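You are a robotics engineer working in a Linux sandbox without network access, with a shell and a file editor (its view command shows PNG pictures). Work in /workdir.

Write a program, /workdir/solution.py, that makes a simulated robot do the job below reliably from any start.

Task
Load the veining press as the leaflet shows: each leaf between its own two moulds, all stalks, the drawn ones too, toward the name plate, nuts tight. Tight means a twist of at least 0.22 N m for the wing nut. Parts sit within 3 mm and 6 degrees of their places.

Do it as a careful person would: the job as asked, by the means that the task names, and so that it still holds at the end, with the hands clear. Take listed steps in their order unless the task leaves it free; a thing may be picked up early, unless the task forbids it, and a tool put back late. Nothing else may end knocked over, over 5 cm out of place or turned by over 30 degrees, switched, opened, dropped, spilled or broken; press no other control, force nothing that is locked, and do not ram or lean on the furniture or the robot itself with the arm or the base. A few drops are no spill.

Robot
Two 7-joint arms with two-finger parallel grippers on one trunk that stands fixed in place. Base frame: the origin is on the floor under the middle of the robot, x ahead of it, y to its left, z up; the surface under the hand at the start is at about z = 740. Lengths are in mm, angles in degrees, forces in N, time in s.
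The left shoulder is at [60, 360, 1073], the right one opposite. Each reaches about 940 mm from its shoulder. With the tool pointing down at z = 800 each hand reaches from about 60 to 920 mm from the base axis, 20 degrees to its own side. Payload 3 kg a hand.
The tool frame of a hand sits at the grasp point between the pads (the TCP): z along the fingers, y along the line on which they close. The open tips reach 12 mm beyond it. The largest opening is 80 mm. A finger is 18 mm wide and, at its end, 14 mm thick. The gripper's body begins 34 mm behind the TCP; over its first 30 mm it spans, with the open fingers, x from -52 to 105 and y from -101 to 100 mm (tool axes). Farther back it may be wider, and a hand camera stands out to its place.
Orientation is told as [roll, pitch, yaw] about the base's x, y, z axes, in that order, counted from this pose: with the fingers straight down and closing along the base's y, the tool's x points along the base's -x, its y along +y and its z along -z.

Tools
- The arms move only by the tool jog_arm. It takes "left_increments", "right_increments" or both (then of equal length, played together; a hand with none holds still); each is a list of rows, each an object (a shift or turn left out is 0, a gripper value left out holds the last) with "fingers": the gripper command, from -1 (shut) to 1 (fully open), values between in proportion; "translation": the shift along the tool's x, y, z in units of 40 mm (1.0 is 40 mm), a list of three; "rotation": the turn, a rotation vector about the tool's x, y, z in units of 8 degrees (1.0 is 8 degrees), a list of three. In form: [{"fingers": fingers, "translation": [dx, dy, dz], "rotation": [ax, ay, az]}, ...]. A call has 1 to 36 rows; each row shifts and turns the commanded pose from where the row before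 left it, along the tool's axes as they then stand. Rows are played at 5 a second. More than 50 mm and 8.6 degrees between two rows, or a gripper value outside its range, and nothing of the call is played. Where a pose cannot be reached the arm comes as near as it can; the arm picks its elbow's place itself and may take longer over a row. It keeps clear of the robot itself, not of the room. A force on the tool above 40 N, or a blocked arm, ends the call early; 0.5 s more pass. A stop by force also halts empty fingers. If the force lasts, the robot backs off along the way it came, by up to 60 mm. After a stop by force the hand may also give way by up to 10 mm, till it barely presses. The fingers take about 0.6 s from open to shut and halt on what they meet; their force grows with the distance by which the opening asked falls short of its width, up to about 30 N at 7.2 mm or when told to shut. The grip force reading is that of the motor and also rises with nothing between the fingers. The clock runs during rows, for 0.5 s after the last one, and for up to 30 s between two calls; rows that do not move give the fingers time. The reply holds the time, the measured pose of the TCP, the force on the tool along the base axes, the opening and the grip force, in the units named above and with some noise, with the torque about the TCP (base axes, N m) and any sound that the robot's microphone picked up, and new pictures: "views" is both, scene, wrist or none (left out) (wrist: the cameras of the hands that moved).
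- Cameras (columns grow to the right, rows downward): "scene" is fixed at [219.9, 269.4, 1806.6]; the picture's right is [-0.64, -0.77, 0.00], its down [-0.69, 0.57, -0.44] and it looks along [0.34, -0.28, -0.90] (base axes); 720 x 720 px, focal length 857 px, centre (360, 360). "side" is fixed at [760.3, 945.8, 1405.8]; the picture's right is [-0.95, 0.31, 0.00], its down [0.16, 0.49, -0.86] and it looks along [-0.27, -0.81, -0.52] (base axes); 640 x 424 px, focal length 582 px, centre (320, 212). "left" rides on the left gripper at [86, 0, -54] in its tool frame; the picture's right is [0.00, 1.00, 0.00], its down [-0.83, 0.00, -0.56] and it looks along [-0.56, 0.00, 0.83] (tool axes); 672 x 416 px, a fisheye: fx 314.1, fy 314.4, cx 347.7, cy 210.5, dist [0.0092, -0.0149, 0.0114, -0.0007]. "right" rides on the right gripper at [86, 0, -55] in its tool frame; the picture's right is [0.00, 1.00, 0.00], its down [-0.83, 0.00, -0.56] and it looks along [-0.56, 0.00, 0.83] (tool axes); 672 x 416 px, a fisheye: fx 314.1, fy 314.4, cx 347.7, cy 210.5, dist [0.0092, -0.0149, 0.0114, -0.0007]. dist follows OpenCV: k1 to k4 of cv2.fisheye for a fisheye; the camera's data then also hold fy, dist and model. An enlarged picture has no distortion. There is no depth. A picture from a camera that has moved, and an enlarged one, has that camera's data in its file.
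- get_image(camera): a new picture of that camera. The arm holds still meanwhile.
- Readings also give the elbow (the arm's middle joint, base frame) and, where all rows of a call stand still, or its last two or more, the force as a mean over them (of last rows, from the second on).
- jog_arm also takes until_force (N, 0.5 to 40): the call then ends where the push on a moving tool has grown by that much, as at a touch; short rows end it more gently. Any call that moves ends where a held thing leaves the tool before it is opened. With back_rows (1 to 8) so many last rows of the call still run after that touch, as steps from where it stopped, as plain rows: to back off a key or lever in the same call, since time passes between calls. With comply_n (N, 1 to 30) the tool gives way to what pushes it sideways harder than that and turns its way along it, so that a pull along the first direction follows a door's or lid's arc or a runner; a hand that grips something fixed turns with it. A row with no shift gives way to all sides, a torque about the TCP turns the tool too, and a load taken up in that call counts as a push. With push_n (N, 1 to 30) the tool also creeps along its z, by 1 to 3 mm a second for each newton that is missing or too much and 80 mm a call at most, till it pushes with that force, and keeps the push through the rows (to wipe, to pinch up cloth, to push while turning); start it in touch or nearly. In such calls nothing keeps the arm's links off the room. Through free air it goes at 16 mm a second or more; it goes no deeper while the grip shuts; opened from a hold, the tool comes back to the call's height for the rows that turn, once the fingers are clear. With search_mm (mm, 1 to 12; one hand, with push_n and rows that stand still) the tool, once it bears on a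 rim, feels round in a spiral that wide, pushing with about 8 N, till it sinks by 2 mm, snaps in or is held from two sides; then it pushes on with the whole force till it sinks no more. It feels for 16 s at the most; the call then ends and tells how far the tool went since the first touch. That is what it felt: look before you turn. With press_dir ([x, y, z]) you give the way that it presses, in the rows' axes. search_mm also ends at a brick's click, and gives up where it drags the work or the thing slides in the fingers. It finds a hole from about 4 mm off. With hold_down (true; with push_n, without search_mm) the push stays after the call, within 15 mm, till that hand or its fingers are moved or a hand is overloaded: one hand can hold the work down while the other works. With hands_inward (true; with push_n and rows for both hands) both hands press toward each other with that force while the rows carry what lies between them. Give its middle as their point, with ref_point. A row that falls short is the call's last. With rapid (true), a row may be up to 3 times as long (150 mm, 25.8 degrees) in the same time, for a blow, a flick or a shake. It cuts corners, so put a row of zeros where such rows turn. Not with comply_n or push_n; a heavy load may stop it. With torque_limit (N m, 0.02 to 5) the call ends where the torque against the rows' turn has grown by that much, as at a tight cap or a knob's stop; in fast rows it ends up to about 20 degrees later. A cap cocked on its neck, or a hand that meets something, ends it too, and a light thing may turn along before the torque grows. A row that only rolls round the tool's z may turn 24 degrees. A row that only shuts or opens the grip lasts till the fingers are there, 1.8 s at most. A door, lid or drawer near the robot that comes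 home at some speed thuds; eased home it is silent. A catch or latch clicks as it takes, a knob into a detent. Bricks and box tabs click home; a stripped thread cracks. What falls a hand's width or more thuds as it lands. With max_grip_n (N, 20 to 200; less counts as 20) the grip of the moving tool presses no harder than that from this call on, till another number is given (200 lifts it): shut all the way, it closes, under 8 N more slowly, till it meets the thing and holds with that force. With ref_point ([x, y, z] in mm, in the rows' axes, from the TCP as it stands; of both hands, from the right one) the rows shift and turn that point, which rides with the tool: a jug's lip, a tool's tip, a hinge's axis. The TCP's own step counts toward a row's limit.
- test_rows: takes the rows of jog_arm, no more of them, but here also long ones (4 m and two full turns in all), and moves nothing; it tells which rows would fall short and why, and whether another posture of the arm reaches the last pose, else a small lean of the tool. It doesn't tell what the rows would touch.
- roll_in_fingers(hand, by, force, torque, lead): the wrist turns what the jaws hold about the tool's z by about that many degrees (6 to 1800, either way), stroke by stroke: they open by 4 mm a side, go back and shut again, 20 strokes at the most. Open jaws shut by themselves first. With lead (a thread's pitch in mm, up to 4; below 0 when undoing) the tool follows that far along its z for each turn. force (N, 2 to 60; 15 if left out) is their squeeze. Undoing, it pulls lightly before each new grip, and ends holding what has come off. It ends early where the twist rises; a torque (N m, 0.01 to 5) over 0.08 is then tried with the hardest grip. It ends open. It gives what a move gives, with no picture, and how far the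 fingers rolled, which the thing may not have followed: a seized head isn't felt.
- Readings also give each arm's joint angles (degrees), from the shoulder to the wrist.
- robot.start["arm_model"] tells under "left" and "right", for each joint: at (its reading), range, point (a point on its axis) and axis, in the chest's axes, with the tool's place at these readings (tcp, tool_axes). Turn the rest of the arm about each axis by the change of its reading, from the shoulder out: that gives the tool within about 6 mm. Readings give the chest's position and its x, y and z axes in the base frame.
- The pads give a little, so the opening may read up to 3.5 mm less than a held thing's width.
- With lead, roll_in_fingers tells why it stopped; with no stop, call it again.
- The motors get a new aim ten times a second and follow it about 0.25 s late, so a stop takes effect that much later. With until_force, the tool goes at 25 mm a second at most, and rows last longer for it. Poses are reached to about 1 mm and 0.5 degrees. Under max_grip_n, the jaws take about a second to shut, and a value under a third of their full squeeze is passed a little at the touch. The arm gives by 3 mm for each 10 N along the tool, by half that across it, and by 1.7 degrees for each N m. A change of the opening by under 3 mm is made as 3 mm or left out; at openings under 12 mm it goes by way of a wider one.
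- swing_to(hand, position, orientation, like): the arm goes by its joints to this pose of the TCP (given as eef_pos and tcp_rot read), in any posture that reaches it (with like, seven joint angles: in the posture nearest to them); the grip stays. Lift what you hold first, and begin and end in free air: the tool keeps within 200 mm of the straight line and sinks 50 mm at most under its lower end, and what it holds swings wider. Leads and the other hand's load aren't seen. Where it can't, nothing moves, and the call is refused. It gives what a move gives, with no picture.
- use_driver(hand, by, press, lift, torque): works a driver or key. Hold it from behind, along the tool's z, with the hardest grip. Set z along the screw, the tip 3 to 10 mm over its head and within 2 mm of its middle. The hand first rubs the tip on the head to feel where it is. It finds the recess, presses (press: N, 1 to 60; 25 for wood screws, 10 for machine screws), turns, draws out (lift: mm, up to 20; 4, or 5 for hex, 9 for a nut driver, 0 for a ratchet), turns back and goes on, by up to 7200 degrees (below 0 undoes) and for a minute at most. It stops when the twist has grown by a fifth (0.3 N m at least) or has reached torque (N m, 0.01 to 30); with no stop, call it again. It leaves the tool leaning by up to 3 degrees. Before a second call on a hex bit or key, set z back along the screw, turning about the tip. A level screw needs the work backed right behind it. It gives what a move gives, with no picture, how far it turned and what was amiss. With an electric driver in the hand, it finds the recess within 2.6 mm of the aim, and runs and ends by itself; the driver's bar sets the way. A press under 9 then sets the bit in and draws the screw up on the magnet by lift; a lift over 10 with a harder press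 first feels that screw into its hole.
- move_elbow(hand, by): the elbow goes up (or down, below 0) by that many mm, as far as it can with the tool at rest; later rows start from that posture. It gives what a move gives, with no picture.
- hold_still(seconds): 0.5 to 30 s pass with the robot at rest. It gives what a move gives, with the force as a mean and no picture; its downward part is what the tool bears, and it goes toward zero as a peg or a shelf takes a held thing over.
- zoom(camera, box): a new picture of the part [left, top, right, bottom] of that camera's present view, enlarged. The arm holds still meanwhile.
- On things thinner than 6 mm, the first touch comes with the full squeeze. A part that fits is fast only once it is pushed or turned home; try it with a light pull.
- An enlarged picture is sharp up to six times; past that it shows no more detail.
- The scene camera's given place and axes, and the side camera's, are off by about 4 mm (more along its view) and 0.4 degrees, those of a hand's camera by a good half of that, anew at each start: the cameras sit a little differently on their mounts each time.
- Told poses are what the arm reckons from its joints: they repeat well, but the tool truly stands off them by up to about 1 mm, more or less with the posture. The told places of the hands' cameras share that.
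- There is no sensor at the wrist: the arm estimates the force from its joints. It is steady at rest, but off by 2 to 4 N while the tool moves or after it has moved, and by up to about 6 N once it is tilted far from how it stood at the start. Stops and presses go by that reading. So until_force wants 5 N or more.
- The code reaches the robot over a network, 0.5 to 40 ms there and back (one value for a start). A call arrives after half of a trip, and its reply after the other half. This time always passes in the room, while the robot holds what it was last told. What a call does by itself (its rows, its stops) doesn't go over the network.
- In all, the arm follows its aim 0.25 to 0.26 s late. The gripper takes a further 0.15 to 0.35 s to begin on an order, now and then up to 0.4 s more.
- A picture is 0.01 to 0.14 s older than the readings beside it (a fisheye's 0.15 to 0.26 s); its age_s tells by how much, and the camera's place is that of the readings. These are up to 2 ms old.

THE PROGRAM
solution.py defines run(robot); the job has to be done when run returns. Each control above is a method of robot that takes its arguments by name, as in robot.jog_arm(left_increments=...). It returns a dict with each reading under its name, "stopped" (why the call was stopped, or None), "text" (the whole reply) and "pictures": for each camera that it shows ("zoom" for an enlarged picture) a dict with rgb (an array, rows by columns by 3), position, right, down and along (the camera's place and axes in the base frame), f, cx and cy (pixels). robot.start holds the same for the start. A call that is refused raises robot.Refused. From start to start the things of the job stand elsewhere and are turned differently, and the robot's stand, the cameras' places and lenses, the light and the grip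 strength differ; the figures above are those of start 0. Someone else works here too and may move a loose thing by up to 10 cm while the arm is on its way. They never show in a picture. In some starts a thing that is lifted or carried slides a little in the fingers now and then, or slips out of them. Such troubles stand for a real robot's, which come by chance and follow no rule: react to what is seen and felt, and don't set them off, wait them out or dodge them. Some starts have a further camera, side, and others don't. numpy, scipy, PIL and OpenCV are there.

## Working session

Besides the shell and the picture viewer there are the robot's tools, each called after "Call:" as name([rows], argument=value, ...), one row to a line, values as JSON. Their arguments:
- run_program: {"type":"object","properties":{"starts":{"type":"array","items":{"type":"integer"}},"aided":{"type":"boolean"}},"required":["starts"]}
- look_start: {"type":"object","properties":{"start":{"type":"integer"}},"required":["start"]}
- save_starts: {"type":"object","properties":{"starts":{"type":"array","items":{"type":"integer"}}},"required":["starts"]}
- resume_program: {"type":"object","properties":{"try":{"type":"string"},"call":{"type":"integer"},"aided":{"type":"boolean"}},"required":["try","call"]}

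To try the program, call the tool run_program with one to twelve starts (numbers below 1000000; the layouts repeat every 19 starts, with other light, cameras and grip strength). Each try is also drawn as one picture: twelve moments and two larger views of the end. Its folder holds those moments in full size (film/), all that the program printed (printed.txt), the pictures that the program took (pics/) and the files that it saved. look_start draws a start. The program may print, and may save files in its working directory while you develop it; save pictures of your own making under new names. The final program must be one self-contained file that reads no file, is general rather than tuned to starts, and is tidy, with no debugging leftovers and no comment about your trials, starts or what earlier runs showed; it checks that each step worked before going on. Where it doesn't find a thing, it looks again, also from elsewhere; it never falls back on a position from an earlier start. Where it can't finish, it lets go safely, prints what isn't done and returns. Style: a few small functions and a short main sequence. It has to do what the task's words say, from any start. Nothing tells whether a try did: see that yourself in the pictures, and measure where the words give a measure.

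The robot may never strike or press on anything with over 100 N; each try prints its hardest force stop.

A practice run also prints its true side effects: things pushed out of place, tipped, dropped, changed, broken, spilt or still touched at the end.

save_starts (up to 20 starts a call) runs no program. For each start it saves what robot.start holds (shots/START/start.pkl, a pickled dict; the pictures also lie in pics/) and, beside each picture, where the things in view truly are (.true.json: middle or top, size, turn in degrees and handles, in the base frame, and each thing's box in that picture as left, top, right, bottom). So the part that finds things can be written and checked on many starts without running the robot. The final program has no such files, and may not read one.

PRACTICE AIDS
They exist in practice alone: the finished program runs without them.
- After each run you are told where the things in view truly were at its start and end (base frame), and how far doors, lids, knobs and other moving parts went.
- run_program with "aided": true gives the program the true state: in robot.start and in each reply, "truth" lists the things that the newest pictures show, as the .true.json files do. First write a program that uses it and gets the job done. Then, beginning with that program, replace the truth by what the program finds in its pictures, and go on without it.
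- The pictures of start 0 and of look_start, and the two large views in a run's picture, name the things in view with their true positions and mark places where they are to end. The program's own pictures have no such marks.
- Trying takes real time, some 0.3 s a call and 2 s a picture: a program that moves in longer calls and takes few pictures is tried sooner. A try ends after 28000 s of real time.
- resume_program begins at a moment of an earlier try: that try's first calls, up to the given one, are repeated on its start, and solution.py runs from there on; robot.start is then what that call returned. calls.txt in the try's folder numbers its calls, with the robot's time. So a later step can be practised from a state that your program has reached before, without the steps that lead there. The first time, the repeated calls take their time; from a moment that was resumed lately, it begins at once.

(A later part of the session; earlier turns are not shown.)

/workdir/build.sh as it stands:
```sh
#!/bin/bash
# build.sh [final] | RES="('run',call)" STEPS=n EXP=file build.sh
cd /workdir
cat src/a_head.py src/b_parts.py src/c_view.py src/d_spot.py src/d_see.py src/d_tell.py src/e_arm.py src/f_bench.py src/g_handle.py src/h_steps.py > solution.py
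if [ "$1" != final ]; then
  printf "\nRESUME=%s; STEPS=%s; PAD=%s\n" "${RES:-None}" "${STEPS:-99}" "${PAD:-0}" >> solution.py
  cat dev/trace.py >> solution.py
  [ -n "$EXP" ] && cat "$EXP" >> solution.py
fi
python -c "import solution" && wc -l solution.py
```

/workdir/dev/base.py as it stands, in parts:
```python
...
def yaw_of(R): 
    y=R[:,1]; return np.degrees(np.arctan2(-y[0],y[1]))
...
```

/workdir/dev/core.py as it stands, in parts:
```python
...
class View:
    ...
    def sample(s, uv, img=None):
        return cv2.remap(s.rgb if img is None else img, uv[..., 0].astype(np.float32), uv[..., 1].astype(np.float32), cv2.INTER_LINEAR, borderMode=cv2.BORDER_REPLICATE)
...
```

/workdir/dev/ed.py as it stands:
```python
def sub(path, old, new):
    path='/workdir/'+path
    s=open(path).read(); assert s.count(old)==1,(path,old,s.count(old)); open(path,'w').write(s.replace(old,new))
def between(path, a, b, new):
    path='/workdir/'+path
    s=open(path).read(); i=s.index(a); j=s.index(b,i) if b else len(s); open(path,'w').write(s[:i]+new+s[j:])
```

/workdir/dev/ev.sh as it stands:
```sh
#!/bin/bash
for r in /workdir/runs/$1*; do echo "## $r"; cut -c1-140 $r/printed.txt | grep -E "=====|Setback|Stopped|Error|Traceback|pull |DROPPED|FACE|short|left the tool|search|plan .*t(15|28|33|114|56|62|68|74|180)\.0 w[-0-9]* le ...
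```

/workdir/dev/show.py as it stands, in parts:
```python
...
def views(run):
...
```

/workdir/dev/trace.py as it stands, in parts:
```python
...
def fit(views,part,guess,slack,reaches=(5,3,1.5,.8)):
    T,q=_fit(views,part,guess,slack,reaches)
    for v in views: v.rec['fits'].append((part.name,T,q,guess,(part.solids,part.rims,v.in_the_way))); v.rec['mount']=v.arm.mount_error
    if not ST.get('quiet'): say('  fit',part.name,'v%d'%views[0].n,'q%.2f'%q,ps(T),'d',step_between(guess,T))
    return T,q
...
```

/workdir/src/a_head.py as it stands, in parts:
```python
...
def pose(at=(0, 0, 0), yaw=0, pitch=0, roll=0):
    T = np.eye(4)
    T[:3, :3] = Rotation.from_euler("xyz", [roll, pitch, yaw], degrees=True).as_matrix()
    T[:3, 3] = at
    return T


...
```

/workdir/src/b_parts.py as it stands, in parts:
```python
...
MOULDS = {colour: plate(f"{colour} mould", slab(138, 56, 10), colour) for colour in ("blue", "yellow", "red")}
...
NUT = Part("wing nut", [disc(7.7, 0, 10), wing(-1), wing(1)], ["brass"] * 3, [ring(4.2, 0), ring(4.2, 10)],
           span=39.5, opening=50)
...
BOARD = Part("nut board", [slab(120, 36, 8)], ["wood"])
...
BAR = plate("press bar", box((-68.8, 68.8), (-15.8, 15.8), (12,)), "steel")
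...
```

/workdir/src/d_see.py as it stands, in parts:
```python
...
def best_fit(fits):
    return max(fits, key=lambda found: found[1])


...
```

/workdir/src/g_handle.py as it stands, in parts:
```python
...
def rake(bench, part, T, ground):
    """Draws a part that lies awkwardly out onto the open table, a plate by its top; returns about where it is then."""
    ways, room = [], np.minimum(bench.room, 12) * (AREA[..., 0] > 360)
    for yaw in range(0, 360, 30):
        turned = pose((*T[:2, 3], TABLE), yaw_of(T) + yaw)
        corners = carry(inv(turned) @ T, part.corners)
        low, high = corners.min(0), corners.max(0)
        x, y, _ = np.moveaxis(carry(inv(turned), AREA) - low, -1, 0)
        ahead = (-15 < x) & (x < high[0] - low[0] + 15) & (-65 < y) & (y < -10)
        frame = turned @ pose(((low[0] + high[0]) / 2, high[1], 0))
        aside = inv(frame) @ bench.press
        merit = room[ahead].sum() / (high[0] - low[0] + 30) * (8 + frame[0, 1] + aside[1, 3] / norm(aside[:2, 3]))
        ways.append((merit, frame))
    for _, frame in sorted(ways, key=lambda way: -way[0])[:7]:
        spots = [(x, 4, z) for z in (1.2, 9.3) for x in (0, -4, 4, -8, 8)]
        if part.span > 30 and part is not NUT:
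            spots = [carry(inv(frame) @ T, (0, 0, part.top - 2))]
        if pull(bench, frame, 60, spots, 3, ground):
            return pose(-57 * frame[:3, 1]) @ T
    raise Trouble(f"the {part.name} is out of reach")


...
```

Call:
resume_program(try="043_start106", call=540)

```text
start 106: the program ran to its end; ended at 1722 s after 670 calls; force stops 0; side effects: none; picture: runs/053_start106/film.png
truly, at the start (base frame, mm): veining press base middle [382.0, 96.0, 789.0], turned -168.0 degrees; blue lower mould middle [568.0, 345.0, 745.0], turned -83.0 degrees; wired rose leaf middle [681.0, 11.0, 755.0], turned -89.0 degrees; blue upper mould middle [692.0, -152.0, 745.0], turned -82.0 degrees; yellow lower mould middle [667.0, 357.0, 745.0], turned -91.0 degrees; wired round leaf middle [677.0, 159.0, 755.0], turned -89.0 degrees; yellow upper mould middle [462.0, -116.0, 745.0], turned -118.0 degrees; red lower mould middle [470.0, 271.0, 745.0], turned -82.0 degrees; wired willow leaf middle [679.0, 85.0, 755.0], turned -89.0 degrees; red upper mould middle [579.0, -28.0, 745.0], turned -102.0 degrees; press bar middle [760.0, 53.0, 746.0], turned -86.0 degrees; washer middle [746.0, 394.0, 757.0], turned -91.0 degrees; washer middle [766.0, -84.0, 757.0], turned -90.0 degrees; wing nut middle [745.0, 333.0, 759.0], turned -91.0 degrees; wing nut middle [766.0, -145.0, 759.0], turned -90.0 degrees; cork block middle [697.0, 86.0, 747.0], turned -89.0 degrees
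truly, at the end (base frame, mm): veining press base middle [382.0, 96.0, 789.0], turned -169.0 degrees; blue lower mould middle [381.0, 95.0, 763.0], turned -169.0 degrees; wired rose leaf middle [378.0, 116.0, 766.0], turned -169.0 degrees; blue upper mould middle [383.0, 97.0, 773.0], turned -169.0 degrees; yellow lower mould middle [383.0, 97.0, 783.0], turned -169.0 degrees; wired round leaf middle [380.0, 116.0, 786.0], turned -169.0 degrees; yellow upper mould middle [382.0, 97.0, 793.0], turned -169.0 degrees; red lower mould middle [382.0, 96.0, 802.0], turned -169.0 degrees; wired willow leaf middle [379.0, 116.0, 805.0], turned -169.0 degrees; red upper mould middle [382.0, 97.0, 812.0], turned -169.0 degrees; press bar middle [382.0, 97.0, 823.0], turned -169.0 degrees; washer middle [331.0, 87.0, 830.0], turned -130.0 degrees; washer middle [433.0, 107.0, 830.0], turned 6.0 degrees; wing nut middle [331.0, 86.0, 842.0], turned -173.0 degrees; wing nut middle [433.0, 106.0, 842.0], turned 13.0 degrees; cork block middle [662.0, 85.0, 747.0], turned -89.0 degrees
...........................................................
....................................................................................................
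....................................................................................................
....................................................................................................
....................................................................................................
....................................................................................................
....................................................................................................
....................................................................................................
....................................................................................................
....................................................................................................
....................................................................................................
....................................................................................................
....................................................................................................
....................................................................................................
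....................................................................................................
....................................................................................................
....................................................................................................
....................................................................................................
....................................................................................................
....................................................................................................
....................................................................................................
....................................................................................................
....................................................................................................
....................................................................................................
....................................................................................................
END real 1141 s
```

```bash
cd /workdir && dev/ev.sh 053 40; grep -n "candidates\| measure " runs/053*/printed.txt | cut -c1-150 | head -50
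```

```text
## /workdir/runs/053_start106
[540 0s] ===== 12 put_washer -52.0
[563 806s] DROPPED washer at [489.8 158.4 885. ]
[657 940s] ===== 13 put_washer 52.0
[683 979s] DROPPED washer at [395.8 124.5 884.9]
[773 1106s] ===== 14 fasten_nut -52.0
[801 1145s] DROPPED wing nut at [619.2 242.3 884.8]
[994 1416s] ===== 15 fasten_nut 52.0
[1024 1465s] DROPPED wing nut at [458.  161.4 886.3]
2:[540 0s] candidates washer [[754, 396], [776, -78]]
3:[550 786s] measure washer v6 [746.3 393.8 755.9] y5.0 t0.1 q1.00 shows 0.00
10:[581 829s] candidates nut board [[744, 358], [654, 136], [764, -120], [656, 28], [692, 180]]
16:[609 872s] candidates washer [[774, -78], [558, 220], [794, 70], [794, 212], [794, 154]]
17:[621 890s] measure washer v20 [765.7 -84.1 756.3] y5.0 t0.1 q1.00 shows 0.00
28:[657 940s] candidates washer [[558, 220], [794, 70], [794, 212], [794, 154], [794, -122]]
29:[669 959s] measure washer v28 [558.9 219.7 740.2] y5.0 t0.1 q1.00 shows 0.00
37:[701 1004s] candidates nut board [[746, 358], [764, -120], [654, 134], [656, 26], [690, 176]]
43:[726 1046s] candidates washer [[484, 174], [794, -122]]
44:[736 1059s] measure washer v41 [482.7 173.8 740. ] y5.0 t0.0 q1.00 shows 0.00
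56:[773 1106s] candidates wing nut [[746, 332], [766, -144]]
58:[788 1125s] measure wing nut v49 [744.7 332.7 748. ] y-91.4 t0.1 q0.98 shows 0.00
64:[819 1168s] candidates nut board [[746, 358], [654, 136], [656, 28], [758, -120], [690, 180]]
68:[843 1205s] candidates wing nut [[766, -144], [712, 310]]
70:[853 1217s] measure wing nut v63 None q0.00 shows 0.00
72:[870 1241s] measure wing nut v66 [ 765.9 -144.9  747.7] y-90.3 t0.1 q0.99 shows 0.00
92:[994 1416s] candidates wing nut [[712, 310]]
94:[1011 1443s] measure wing nut v73 [712.8 310.2 739.6] y-98.2 t0.3 q0.99 shows 0.00
101:[1042 1490s] candidates nut board [[746, 358], [764, -120], [654, 136], [656, 28], [690, 180]]
105:[1060 1522s] candidates wing nut [[548, 216]]
107:[1070 1534s] measure wing nut v85 None q0.00 shows 0.00
109:[1085 1552s] measure wing nut v88 [548.3 214.3 739.3] y51.2 t0.2 q0.99 shows 0.00
```

```bash
cd /workdir && awk 'length>120{print FILENAME":"FNR": "$0}' src/*.py
```

```text
src/d_see.py:47:     contrast = np.nan_to_num(norm(view.sample(probes + across[:, None]) - view.sample(probes - across[:, None]), axis=2))
src/g_handle.py:237:     """Lowers the held part over the studs to within the play of its place; where it catches, it tries a little aside."""
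```

```bash
cd /workdir/dev && python - <<'E'
from ed import *
sub('src/d_see.py','''    contrast = np.nan_to_num(norm(view.sample(probes + across[:, None]) - view.sample(probes - across[:, None]), axis=2))
''','''    outer, inner = view.sample(probes + across[:, None]), view.sample(probes - across[:, None])
    contrast = np.nan_to_num(norm(outer - inner, axis=2))
''')
sub('src/g_handle.py','''"""Lowers the held part over the studs to within the play of its place; where it catches, it tries a little aside."""''','''"""Lowers the held part over the studs to within the play of its place; if it catches, tries a little aside."""''')
sub('src/g_handle.py','''        if part.span > 30 and part is not NUT:
''','''        if part in (BAR, *MOULDS.values()):
''')
E
cd /workdir && PAD=25 ./build.sh && awk 'length>120{print FILENAME":"FNR": "$0}' src/*.py
```

```text
1428 solution.py
```

Call:
run_program(starts=[114,115,116,117])

```text
start 114: the program ran to its end; ended at 1433 s after 991 calls; force stops 0; side effects: none; picture: runs/054_start114/film.png
truly, at the start (base frame, mm): veining press base middle [546.0, 26.0, 789.0], turned 16.0 degrees; blue lower mould middle [617.0, 183.0, 745.0], turned -91.0 degrees; wired rose leaf middle [703.0, -50.0, 755.0], turned -94.0 degrees; blue upper mould middle [718.0, -238.0, 745.0], turned -92.0 degrees; yellow lower mould middle [724.0, 222.0, 745.0], turned 89.0 degrees; wired round leaf middle [713.0, 98.0, 755.0], turned -94.0 degrees; yellow upper mould middle [542.0, -169.0, 745.0], turned -89.0 degrees; red lower mould middle [534.0, 273.0, 745.0], turned -94.0 degrees; wired willow leaf middle [708.0, 24.0, 755.0], turned -94.0 degrees; red upper mould middle [639.0, -199.0, 745.0], turned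 -94.0 degrees; press bar middle [814.0, -20.0, 746.0], turned -89.0 degrees; washer middle [798.0, 283.0, 757.0], turned -95.0 degrees; washer middle [808.0, -161.0, 757.0], turned -100.0 degrees; wing nut middle [793.0, 222.0, 759.0], turned -95.0 degrees; wing nut middle [798.0, -221.0, 759.0], turned -100.0 degrees; cork block middle [726.0, 23.0, 747.0], turned -94.0 degrees
truly, at the end (base frame, mm): veining press base middle [546.0, 25.0, 789.0], turned 17.0 degrees; blue lower mould middle [547.0, 26.0, 763.0], turned 17.0 degrees; wired rose leaf middle [553.0, 7.0, 766.0], turned 17.0 degrees; blue upper mould middle [547.0, 25.0, 773.0], turned 16.0 degrees; yellow lower mould middle [546.0, 26.0, 783.0], turned 16.0 degrees; wired round leaf middle [552.0, 7.0, 786.0], turned 16.0 degrees; yellow upper mould middle [547.0, 25.0, 792.0], turned 17.0 degrees; red lower mould middle [546.0, 26.0, 802.0], turned 16.0 degrees; wired willow leaf middle [552.0, 7.0, 805.0], turned 17.0 degrees; red upper mould middle [547.0, 25.0, 812.0], turned 17.0 degrees; press bar middle [547.0, 25.0, 823.0], turned -163.0 degrees; washer middle [497.0, 10.0, 830.0], turned -145.0 degrees; washer middle [596.0, 40.0, 830.0], turned -24.0 degrees; wing nut middle [496.0, 11.0, 842.0], turned -172.0 degrees; wing nut middle [596.0, 40.0, 842.0], turned -24.0 degrees; wreath arc middle [555.0, -595.0, 751.0], turned 0.0 degrees
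...........................................................
....................................................................................................
....................................................................................................
....................................................................................................
....................................................................................................
....................................................................................................
....................................................................................................
....................................................................................................
....................................................................................................
....................................................................................................
....................................................................................................
....................................................................................................
....................................................................................................
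....................................................................................................
....................................................................................................
....................................................................................................
....................................................................................................
....................................................................................................
....................................................................................................
....................................................................................................
....................................................................................................
....................................................................................................
....................................................................................................
....................................................................................................
....................................................................................................
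END real 1691 s

start 115: the program ran to its end; ended at 1440 s after 1021 calls; force stops 0; side effects: none; picture: runs/054_start115/film.png
truly, at the start (base frame, mm): veining press base middle [530.0, 234.0, 789.0], turned 125.0 degrees; blue lower mould middle [591.0, 466.0, 745.0], turned -89.0 degrees; wired rose leaf middle [680.0, 156.0, 755.0], turned -90.0 degrees; blue upper mould middle [678.0, -39.0, 745.0], turned -82.0 degrees; yellow lower mould middle [667.0, 432.0, 745.0], turned -88.0 degrees; wired round leaf middle [680.0, 304.0, 755.0], turned -90.0 degrees; yellow upper mould middle [445.0, 9.0, 745.0], turned -57.0 degrees; red lower mould middle [488.0, 487.0, 745.0], turned -73.0 degrees; wired willow leaf middle [680.0, 230.0, 755.0], turned -90.0 degrees; red upper mould middle [572.0, 49.0, 745.0], turned -92.0 degrees; press bar middle [757.0, 250.0, 746.0], turned -90.0 degrees; washer middle [747.0, 462.0, 757.0], turned -82.0 degrees; washer middle [761.0, 47.0, 757.0], turned -88.0 degrees; wing nut middle [756.0, 402.0, 759.0], turned -82.0 degrees; wing nut middle [741.0, -6.0, 750.0], turned -93.0 degrees; red rose pick middle [677.0, -277.0, 769.0], turned -90.0 degrees
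truly, at the end (base frame, mm): veining press base middle [530.0, 234.0, 789.0], turned 125.0 degrees; blue lower mould middle [531.0, 234.0, 763.0], turned 125.0 degrees; wired rose leaf middle [546.0, 245.0, 766.0], turned 125.0 degrees; blue upper mould middle [531.0, 235.0, 773.0], turned 125.0 degrees; yellow lower mould middle [531.0, 234.0, 783.0], turned 125.0 degrees; wired round leaf middle [547.0, 245.0, 786.0], turned 125.0 degrees; yellow upper mould middle [530.0, 233.0, 793.0], turned 125.0 degrees; red lower mould middle [530.0, 235.0, 803.0], turned 125.0 degrees; wired willow leaf middle [547.0, 245.0, 806.0], turned 125.0 degrees; red upper mould middle [530.0, 235.0, 813.0], turned 125.0 degrees; press bar middle [530.0, 234.0, 823.0], turned -55.0 degrees; washer middle [560.0, 192.0, 830.0], turned -144.0 degrees; washer middle [500.0, 277.0, 830.0], turned -112.0 degrees; wing nut middle [560.0, 191.0, 842.0], turned -144.0 degrees; wing nut middle [500.0, 277.0, 842.0], turned -115.0 degrees; wreath arc middle [505.0, -395.0, 751.0], turned 0.0 degrees
...........................................................
....................................................................................................
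....................................................................................................
....................................................................................................
....................................................................................................
....................................................................................................
....................................................................................................
....................................................................................................
....................................................................................................
....................................................................................................
....................................................................................................
....................................................................................................
....................................................................................................
....................................................................................................
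....................................................................................................
....................................................................................................
....................................................................................................
....................................................................................................
....................................................................................................
....................................................................................................
....................................................................................................
....................................................................................................
....................................................................................................
....................................................................................................
....................................................................................................
END real 1611 s

start 116: the program ran to its end; ended at 2039 s after 1424 calls; force stops 0; side effects: none; picture: runs/054_start116/film.png
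truly, at the start (base frame, mm): veining press base middle [500.0, 162.0, 789.0], turned -6.0 degrees; blue lower mould middle [641.0, 365.0, 745.0], turned -89.0 degrees; wired rose leaf middle [773.0, 55.0, 755.0], turned -86.0 degrees; blue upper mould middle [778.0, -69.0, 745.0], turned -84.0 degrees; yellow lower mould middle [782.0, 357.0, 745.0], turned -81.0 degrees; wired round leaf middle [764.0, 202.0, 755.0], turned -86.0 degrees; yellow upper mould middle [527.0, -26.0, 745.0], turned -101.0 degrees; red lower mould middle [547.0, 317.0, 745.0], turned -85.0 degrees; wired willow leaf middle [768.0, 128.0, 755.0], turned -86.0 degrees; red upper mould middle [649.0, -65.0, 745.0], turned -103.0 degrees; press bar middle [684.0, 129.0, 746.0], turned -90.0 degrees; washer middle [867.0, 343.0, 757.0], turned -91.0 degrees; washer middle [856.0, -46.0, 757.0], turned -86.0 degrees; wing nut middle [842.0, 283.0, 750.0], turned -96.0 degrees; wing nut middle [861.0, -106.0, 759.0], turned -86.0 degrees; cork block middle [786.0, 130.0, 747.0], turned -86.0 degrees
truly, at the end (base frame, mm): veining press base middle [499.0, 162.0, 789.0], turned -6.0 degrees; blue lower mould middle [500.0, 162.0, 763.0], turned -6.0 degrees; wired rose leaf middle [498.0, 144.0, 766.0], turned -6.0 degrees; blue upper mould middle [499.0, 162.0, 773.0], turned -6.0 degrees; yellow lower mould middle [500.0, 161.0, 783.0], turned -6.0 degrees; wired round leaf middle [498.0, 142.0, 786.0], turned -6.0 degrees; yellow upper mould middle [500.0, 161.0, 793.0], turned -6.0 degrees; red lower mould middle [499.0, 162.0, 803.0], turned -6.0 degrees; wired willow leaf middle [498.0, 143.0, 806.0], turned -5.0 degrees; red upper mould middle [500.0, 161.0, 813.0], turned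 -6.0 degrees; press bar middle [500.0, 162.0, 824.0], turned -6.0 degrees; washer middle [448.0, 167.0, 830.0], turned -139.0 degrees; washer middle [551.0, 156.0, 831.0], turned -35.0 degrees; wing nut middle [845.0, 283.0, 750.0], turned -95.0 degrees; wing nut middle [448.0, 167.0, 842.0], turned 9.0 degrees; nut board middle [868.0, 310.0, 748.0], turned -92.0 degrees
...........................................................
....................................................................................................
....................................................................................................
....................................................................................................
....................................................................................................
....................................................................................................
....................................................................................................
....................................................................................................
....................................................................................................
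....................................................................................................
....................................................................................................
....................................................................................................
....................................................................................................
....................................................................................................
....................................................................................................
....................................................................................................
....................................................................................................
....................................................................................................
....................................................................................................
....................................................................................................
....................................................................................................
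....................................................................................................
....................................................................................................
....................................................................................................
....................................................................................................
END real 1734 s

start 117: the program ran to its end; ended at 1816 s after 1290 calls; force stops 0; side effects: none; picture: runs/054_start117/film.png
truly, at the start (base frame, mm): veining press base middle [511.0, 146.0, 789.0], turned 117.0 degrees; blue lower mould middle [627.0, 341.0, 745.0], turned -74.0 degrees; wired rose leaf middle [675.0, 42.0, 755.0], turned -81.0 degrees; blue upper mould middle [728.0, -106.0, 745.0], turned -87.0 degrees; yellow lower mould middle [746.0, 350.0, 745.0], turned -84.0 degrees; wired round leaf middle [653.0, 188.0, 755.0], turned -81.0 degrees; yellow upper mould middle [514.0, -91.0, 745.0], turned -69.0 degrees; red lower mould middle [492.0, 355.0, 745.0], turned -74.0 degrees; wired willow leaf middle [664.0, 115.0, 755.0], turned -81.0 degrees; red upper mould middle [634.0, -83.0, 745.0], turned -91.0 degrees; press bar middle [811.0, 174.0, 746.0], turned -93.0 degrees; washer middle [816.0, 366.0, 757.0], turned -90.0 degrees; washer middle [816.0, -34.0, 757.0], turned -90.0 degrees; wing nut middle [816.0, 305.0, 759.0], turned -90.0 degrees; wing nut middle [803.0, -93.0, 754.0], turned 44.0 degrees; red rose pick middle [727.0, -377.0, 769.0], turned -90.0 degrees
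truly, at the end (base frame, mm): veining press base middle [510.0, 147.0, 789.0], turned 117.0 degrees; blue lower mould middle [510.0, 147.0, 763.0], turned 116.0 degrees; wired rose leaf middle [527.0, 156.0, 766.0], turned 117.0 degrees; blue upper mould middle [510.0, 148.0, 773.0], turned 117.0 degrees; yellow lower mould middle [509.0, 147.0, 783.0], turned 117.0 degrees; wired round leaf middle [527.0, 155.0, 786.0], turned 117.0 degrees; yellow upper mould middle [510.0, 146.0, 792.0], turned 117.0 degrees; red lower mould middle [510.0, 147.0, 802.0], turned 117.0 degrees; wired willow leaf middle [528.0, 155.0, 805.0], turned 117.0 degrees; red upper mould middle [511.0, 147.0, 812.0], turned 117.0 degrees; press bar middle [510.0, 146.0, 823.0], turned -63.0 degrees; washer middle [533.0, 100.0, 830.0], turned -135.0 degrees; washer middle [487.0, 193.0, 830.0], turned -137.0 degrees; wing nut middle [533.0, 100.0, 842.0], turned -179.0 degrees; wing nut middle [487.0, 193.0, 842.0], turned 21.0 degrees; wreath arc middle [555.0, -495.0, 751.0], turned 0.0 degrees
...........................................................
....................................................................................................
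....................................................................................................
....................................................................................................
....................................................................................................
....................................................................................................
....................................................................................................
....................................................................................................
....................................................................................................
....................................................................................................
....................................................................................................
....................................................................................................
....................................................................................................
....................................................................................................
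....................................................................................................
....................................................................................................
....................................................................................................
....................................................................................................
....................................................................................................
....................................................................................................
....................................................................................................
....................................................................................................
....................................................................................................
....................................................................................................
....................................................................................................
END real 1984 s
```

```bash
cd /workdir && dev/ev.sh 054 40; awk '/===== 15/{p=1} p' runs/054_start116/printed.txt | grep -v "  fit \|^\.\.\.\|grip_wings\|nut board\|measure_boards" | head -40 | cut -c1-170
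```

```text
## /workdir/runs/054_start114
[402 576s] ===== 9 stack_plate red mould True
[434 638s] press_down {'search_mm': 2} to [560.3  31.7 821.8] w55.6 F[ 0.5 -0.3 -2. ] : it sank and bears again
[441 650s] ===== 10 stack_plate press bar
[481 702s] pull True [726.   23.  739.7] y-93.7 t0.2 by 8
[492 726s] pull True [812.5 -18.9 740.7] y-88.4 t0.3 by 34
## /workdir/runs/054_start115
[158 218s] ===== 3 stack_plate blue mould True
[179 251s]   short right [ -0.9 -25.9   0.1  -0.   -0.   -0. ] [601.9 272.3 890.2] y-54.9 t0.2 F [-0.8 -0.2 -0.6]
[277 396s] ===== 6 stack_plate yellow mould True
[307 447s] press_down {'search_mm': 2} to [521.2 246.1 802. ] w55.7 F[ 0.3 -1.5  0.5] : it sank and bears again,
[425 613s] ===== 10 stack_plate press bar
[466 672s] pull True [697.9 230.1 740. ] y-90.1 t0.1 by 35
[475 689s] pull True [756.4 250.3 740.4] y-89.8 t0.4 by 32
[505 729s] press_down {'search_mm': 2} to [521.2 246.1 832.3] w31.8 F[ 1.7 -2.  -1. ] : it sank and bears again,
[766 1075s] ===== 15 fasten_nut 52.0
[784 1106s] plan 14 grips: left grip [730.6  -5.8 753.8] y-3.3 t0.0 w25 goal [600.  486.  752.1] y-90.0 t114.0 w-14 lean 38
[820 1155s] plan 98 grips: left grip [585.8 486.1 755.5] y-0.6 t30.0 w-14 goal [600.  486.  747.6] y-150.0 t28.0 w-72 lean 54
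## /workdir/runs/054_start116
[286 398s] ===== 6 stack_plate yellow mould True
[304 427s] jog : the held thing left the tool; the commanded pose is now the measured one
Setback: the left arm was stopped: : the held thing left the tool; the commanded pose is now the measured one
[379 534s] ===== 7 stack_plate red mould
[409 576s] press_down {'search_mm': 2} to [485.4 163.5 812.7] w55.9 F[-0.9  0.3  1.7] : it sank and bears again,
[455 639s] ===== 9 stack_plate red mould True
[489 693s] press_down {'search_mm': 2} to [486.5 162.7 823.7] w55.4 F[-1.3  0.4  0.3] : it sank and bears again,
[496 701s] ===== 10 stack_plate press bar
[526 755s] press_down {'search_mm': 2} to [485.5 164.  832.9] w31.7 F[ 1.3 -2.2 -4.3] : it sank and bears again,
[851 1209s] ===== 15 fasten_nut 52.0
[869 1236s] plan 22 grips: left grip [834.8 283.3 754.4] y-6.1 t10.0 w-0 goal [640.  380.  752.1] y90.0 t114.0 w-2 lean 28
Setback: the fingers are blocked
[945 1348s] pull False [854.5 274.9 740. ] y-124.9 t0.0 by 60
[945 1348s] pull False [857.7 281.5 740. ] y-94.9 t0.0 by 60
[945 1348s] pull False [851.6 266.1 740. ] y-154.9 t0.0 by 60
[945 1348s] pull False [850.1 302.2 740. ] y-4.9 t0.0 by 60
[945 1348s] pull False [855.7 288.5 740. ] y-64.9 t0.0 by 60
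[945 1348s] pull False [835.9 299.8 740. ] y25.1 t0.0 by 60
[945 1348s] pull False [854.3 297.7 740. ] y-34.9 t0.0 by 60
Setback: the wing nut is out of reach
[1013 1445s] pull False [854.1 275.  740. ] y-124.9 t0.0 by 60
[1013 1445s] pull False [857.3 281.5 740. ] y-94.9 t0.0 by 60
[1013 1445s] pull False [851.3 266.2 740. ] y-154.9 t0.0 by 60
[1013 1445s] pull False [849.7 302.3 740. ] y-4.9 t0.0 by 60
[1013 1445s] pull False [855.3 288.6 740. ] y-64.9 t0.0 by 60
[1013 1445s] pull False [835.5 299.8 740. ] y25.1 t0.0 by 60
[1013 1445s] pull False [853.9 297.7 740. ] y-34.9 t0.0 by 60
Setback: the wing nut is out of reach
[1081 1541s] pull False [854.5 274.6 740. ] y-125.2 t0.0 by 60
[1081 1541s] pull False [857.8 281.2 740. ] y-95.2 t0.0 by 60
[1081 1541s] pull False [851.7 265.9 740. ] y-155.2 t0.0 by 60
[1081 1541s] pull False [850.3 301.9 740. ] y-5.2 t0.0 by 60
[1081 1541s] pull False [855.9 288.3 740. ] y-65.2 t0.0 by 60
[1081 1541s] pull False [836.1 299.7 740. ] y24.8 t0.0 by 60
[1081 1541s] pull False [854.5 297.4 740. ] y-35.2 t0.0 by 60
Setback: the wing nut is out of reach
[1149 1641s] pull False [854.5 274.8 740. ] y-124.8 t0.0 by 60
[1149 1641s] pull False [857.7 281.5 740. ] y-94.8 t0.0 by 60
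[1149 1641s] pull False [851.6 266.1 740. ] y-154.8 t0.0 by 60
[1149 1641s] pull False [850.1 302.2 740. ] y-4.8 t0.0 by 60
## /workdir/runs/054_start117
[202 282s] ===== 4 stack_plate yellow mould
[238 340s] press_down {'search_mm': 2} to [502.4 160.8 793.4] w55.6 F[ 2.1 -2.2 -0.7] : it sank and bears again,
[437 636s] ===== 10 stack_plate press bar
[480 698s] pull True [809.8 174.9 740. ] y-93.5 t0.4 by 34
[611 870s] ===== 13 put_washer 52.0
Setback: the washer does not go onto the studs
[953 1331s] ===== 15 fasten_nut 52.0
[971 1356s] plan 16 grips: right grip [808.3 -97.9 763.5] y-225.7 t35.0 w-115 goal [ 608.  -170.   752.1] y-90.0 t114.0 w20 lean 37
[1007 1408s] plan 126 grips: right grip [ 590.  -170.2  756.3] y-179.3 t50.0 w-161 goal [ 580.  -104.   744.6] y60.0 t28.0 w-125 lean 35
Setback: the wing nut is not in the fingers
[851 1209s] ===== 15 fasten_nut 52.0
[851 1209s] candidates wing nut [[844, 298], [868, -82], [838, 262]]
[868 1236s] nut_pose v135 q0.90 [848.1 281.9 760.1] y83.7 t152.0
[868 1236s] measure wing nut v135 [848.1 281.9 760.1] y83.7 t152.0 q0.91 shows 0.00
[868 1236s] plan 22 grips: none
[869 1236s] plan 22 grips: left grip [834.8 283.3 754.4] y-6.1 t10.0 w-0 goal [640.  380.  752.1] y90.0 t114.0 w-2 lean 28
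[877 1250s] lower touch 4.6 at [835.8 282.7 758.9] aim [834.6 283.2 754.3]
Setback: the fingers are blocked
[920 1316s] candidates wing nut [[854, 280], [824, 302]]
[930 1329s] nut_pose v149 q0.00 None
[930 1329s] measure wing nut v149 None q0.00 shows 0.00
[945 1348s] nut_pose v152 q0.96 [850.9 282.1 760.1] y85.1 t152.1
[945 1348s] measure wing nut v152 [850.9 282.1 760.1] y85.1 t152.1 q0.96 shows 0.00
[945 1348s] surroundings 600 points
[945 1348s] plan 0 grips: none
[945 1348s] plan 0 grips: none
[945 1348s] plan 0 grips: none
[945 1348s] pull False [854.5 274.9 740. ] y-124.9 t0.0 by 60
[945 1348s] plan 0 grips: none
[945 1348s] pull False [857.7 281.5 740. ] y-94.9 t0.0 by 60
[945 1348s] plan 0 grips: none
[945 1348s] pull False [851.6 266.1 740. ] y-154.9 t0.0 by 60
[945 1348s] plan 0 grips: none
[945 1348s] pull False [850.1 302.2 740. ] y-4.9 t0.0 by 60
[945 1348s] plan 0 grips: none
[945 1348s] pull False [855.7 288.5 740. ] y-64.9 t0.0 by 60
[945 1348s] plan 0 grips: none
[945 1348s] pull False [835.9 299.8 740. ] y25.1 t0.0 by 60
[945 1348s] plan 0 grips: none
[945 1348s] pull False [854.3 297.7 740. ] y-34.9 t0.0 by 60
Setback: the wing nut is out of reach
[988 1413s] candidates wing nut [[852, 280], [826, 306]]
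[998 1425s] nut_pose v165 q0.00 None
[998 1425s] measure wing nut v165 None q0.00 shows 0.00
[1013 1445s] nut_pose v168 q0.95 [850.6 282.2 760.6] y85.1 t152.1
[1013 1445s] measure wing nut v168 [850.6 282.2 760.6] y85.1 t152.1 q0.95 shows 0.00
[1013 1445s] surroundings 597 points
[1013 1445s] plan 0 grips: none
[1013 1445s] plan 0 grips: none
[1013 1445s] plan 0 grips: none
```

```bash
cd /workdir && python dev/show.py 054_start116 "[135,136,137,152,153,154]" 3 500; grep -n "measure_boards\|get_ready p" runs/054_start116/printed.txt | cut -c1-200 | head -4; awk '/===== 15/{p=1} p' runs/054_start116/printed.txt | sed -n 1,12p | cut -c1-170
```

```text
7:[90 116s] get_ready press [500.6 161.3 740. ] y-5.8 t0.0 foot [914. 142. 740.]
152:[564 813s] measure_boards ['[858.9 -81.3 739.9] y-265.3 t0.0', '[867.6 306.9 740. ] y88.7 t0.0']
221:[914 1309s] measure_boards ['[858.9 -81.6 739.9] y-265.3 t0.0', '[868.9 309.7 740.1] y88.6 t0.0']
248:[982 1406s] measure_boards ['[858.9 -81.7 739.9] y-265.1 t0.0', '[869.  309.5 740.1] y88.5 t0.0']
[851 1209s] ===== 15 fasten_nut 52.0
[851 1209s] candidates wing nut [[844, 298], [868, -82], [838, 262]]
[868 1236s] nut_pose v135 q0.90 [848.1 281.9 760.1] y83.7 t152.0
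[868 1236s] measure wing nut v135 [848.1 281.9 760.1] y83.7 t152.0 q0.91 shows 0.00
[868 1236s] plan 22 grips: none
[869 1236s] plan 22 grips: left grip [834.8 283.3 754.4] y-6.1 t10.0 w-0 goal [640.  380.  752.1] y90.0 t114.0 w-2 lean 28
[875 1246s]   fit wing nut v138 q0.79 [847.9 281.9 760.2] y83.8 t151.7 d [ 0.   0.1  0.3 -0.3  0.  -0.1]
[877 1250s] lower touch 4.6 at [835.8 282.7 758.9] aim [834.6 283.2 754.3]
Setback: the fingers are blocked
[896 1277s] candidates nut board [[780, 76], [774, 184], [862, -80], [874, 310], [810, 220]]
[914 1309s] measure_boards ['[858.9 -81.6 739.9] y-265.3 t0.0', '[868.9 309.7 740.1] y88.6 t0.0']
[920 1316s]   fit press v147 q0.83 [500.4 161.1 740.2] y-5.8 t0.0 d [ 0.7 -0.4  0.2  0.  -0.  -0.1]
```

View /tmp/a.png

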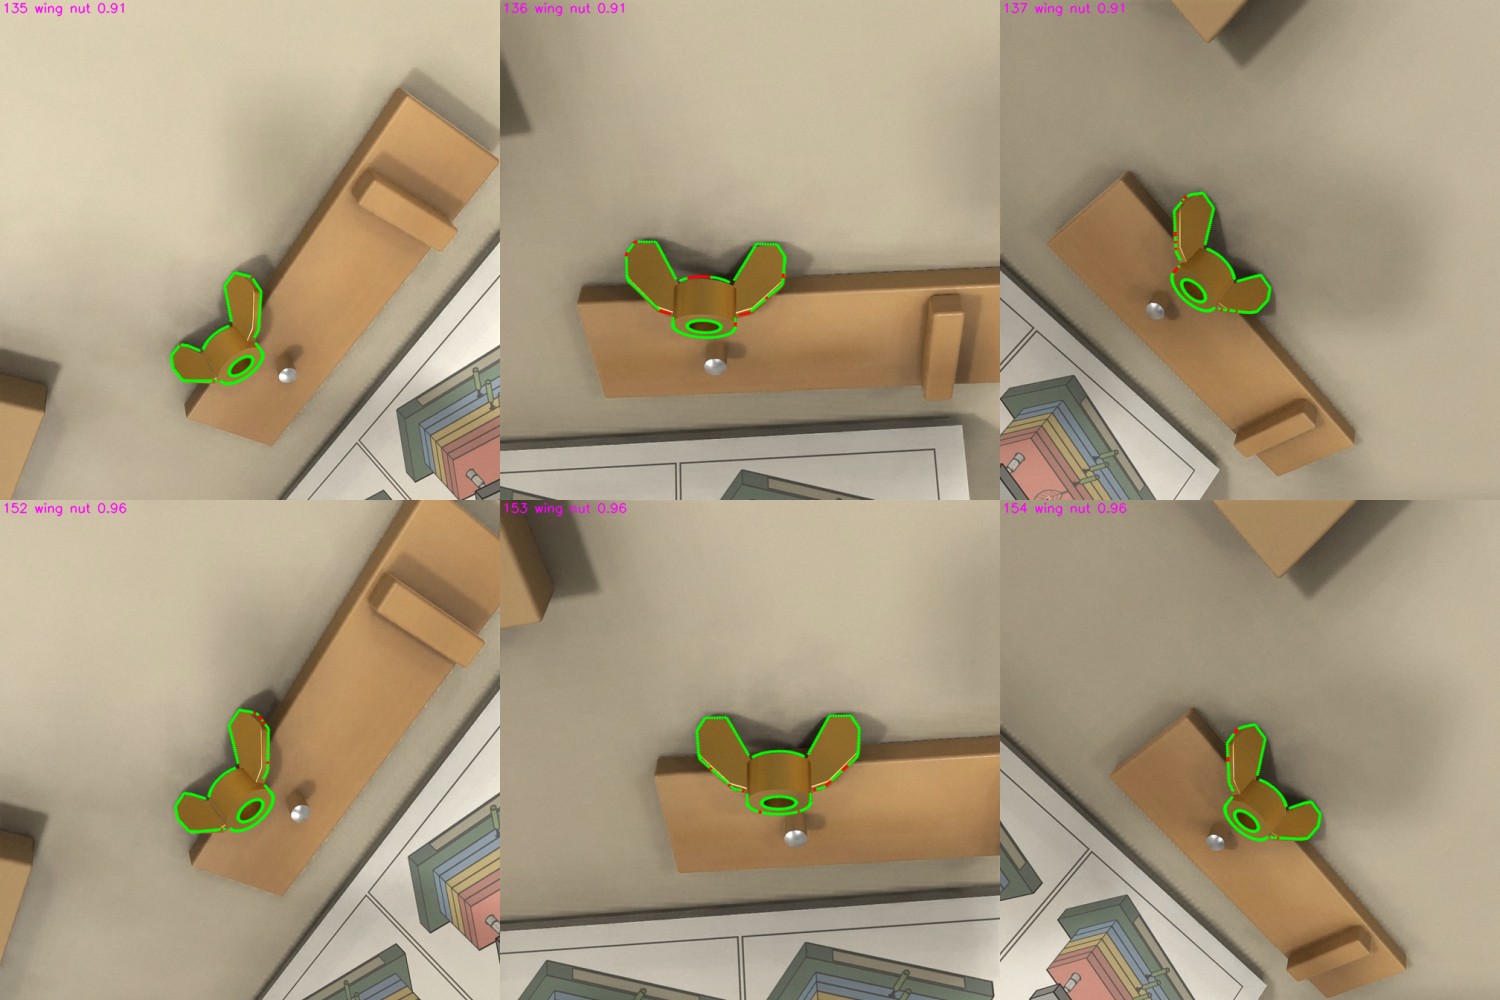

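```bash
cd /workdir && cat dev/show.py | head -30; grep -n "washer" runs/054_start116/printed.txt | grep -v "fit" | cut -c1-160; sed -n '/===== 12/,/===== 14/p' runs/054_start116/printed.txt | grep "plan\|lower" | cut -c1-170; grep -n "^87[0-9] " runs/054_start116/calls.txt | cut -c1-200
```

```text
"""usage: show.py run idx-expr cols width : pictures of a traced run with their last fit"""
from off import *
PARTS={p.name:p for p in [BASE,BAR,CORK,BOARD,WASHER,NUT,*MOULDS.values(),*LEAVES.values()]}
def views(run):
    D=pickle.load(open(f'/workdir/runs/{run}/views.pkl','rb')); V=[]
    class Lazy:
        recs=D['views']
        def __len__(s): return len(s.recs)
        def __getitem__(s,i):
            r=s.recs[i]; a=types.SimpleNamespace(side=r['side'],mount_error=r['mount'],table_colour=r['table'],pose=r['pose'],width=r['width'])
            p=dict(r['pic']); p['rgb']=cv2.imdecode(p['rgb'],1); v=View(a,p); v.rgb=p['rgb']; v.rec=r
            if r['fits'] and isinstance(r['fits'][-1][4],tuple): v.in_the_way=r['fits'][-1][4][2]
            return v
    return Lazy()
if __name__=='__main__':
    V=views(sys.argv[1]); idx=list(eval(sys.argv[2])); ims=[]; lab=[]
    for i in idx:
        v=V[i]; F=v.rec['fits']
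        if F:
            n,T,q,g,b=max(F,key=lambda f:f[2]); ims.append(overlay(v,Part(n,b[0],[],b[1]) if isinstance(b,tuple) else PARTS[n],T)); lab.append(f'{i} {n} {q:.2f}')
        else: ims.append(v.rgb); lab.append(i)
    montage(ims,'/tmp/a.png',int(sys.argv[3]),int(sys.argv[4]),lab)
155:[570 820s] ===== 12 put_washer -52.0
156:[570 820s] candidates washer [[882, 346], [856, -44], [292, -348], [902, -62], [904, 298]]
157:[580 834s] measure washer v107 [868.  342.8 756.2] y5.0 t0.1 q1.00 shows 0.00
160:[592 851s] take washer w 20.0
168:[619 886s] ===== 13 put_washer 52.0
169:[619 886s] candidates washer [[856, -44], [292, -348], [902, -62], [904, 298], [906, 342]]
170:[631 905s] measure washer v115 [855.8 -45.6 756.2] y5.0 t0.1 q1.00 shows 0.00
173:[643 921s] take washer w 19.8
[581 834s] plan 210 grips: left grip [868.5 342.5 766.7] y-30.0 t15.0 w-29 goal [448.9 167.1 835.7] y-36.0 t0.0 w-45 lean 15
[605 866s] lower touch 4.0 at [449.3 165.3 848.7] aim [449.7 165.1 844.7]
[632 905s] plan 241 grips: right grip [856.5 -45.3 767.5] y30.0 t25.0 w-8 goal [552.6 155.3 835.4] y54.0 t0.0 w-33 lean 25
[659 941s] lower touch 4.5 at [551.6 157.8 850.2] aim [551.8 157.7 845.7]
870:870 1239.9 s jog_arm
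871:871 1241.0 s jog_arm
872:872 1243.8 s jog_arm
873:873 1245.1 s jog_arm
874:874 1246.2 s hold_still
875:875 1246.3 s zoom
876:876 1247.6 s jog_arm
877:877 1249.5 s jog_arm
878:878 1250.6 s jog_arm
879:879 1251.9 s jog_arm
```

```bash
cd /workdir/dev && python - <<'E'
from show import *
np.set_printoptions(precision=1,suppress=True)
V=views('054_start116')
for idx in ([135,136,137],[138],[152,153,154]):
    vs=[V[i] for i in idx]
    T,q=best_fit(fit(vs,BOARD,pose((868+dx,308,740),88.7+dy),(6,6,.3,.1,.1,6)) for dx in (-4,0,4) for dy in (-3,0,3))
    print(idx,T[:3,3],yaw_of(T),q)
print(V[138].rec['pose'])
E
python show.py 054_start116 "[138]" 1 800
```

```text
[135, 136, 137] [867.4 306.8 740. ] 88.71847587990896 0.8895966029723992
[138] [867.2 306.8 740.1] 88.7532569720926 0.8932038834951457
[152, 153, 154] [868.9 309.8 740. ] 88.3739965536443 0.8761904761904762
[[ -1.    0.1   0.2 834.9]
 [  0.1   1.   -0.  283.2]
 [ -0.2   0.   -1.  814.3]
 [  0.    0.    0.    1. ]]
```

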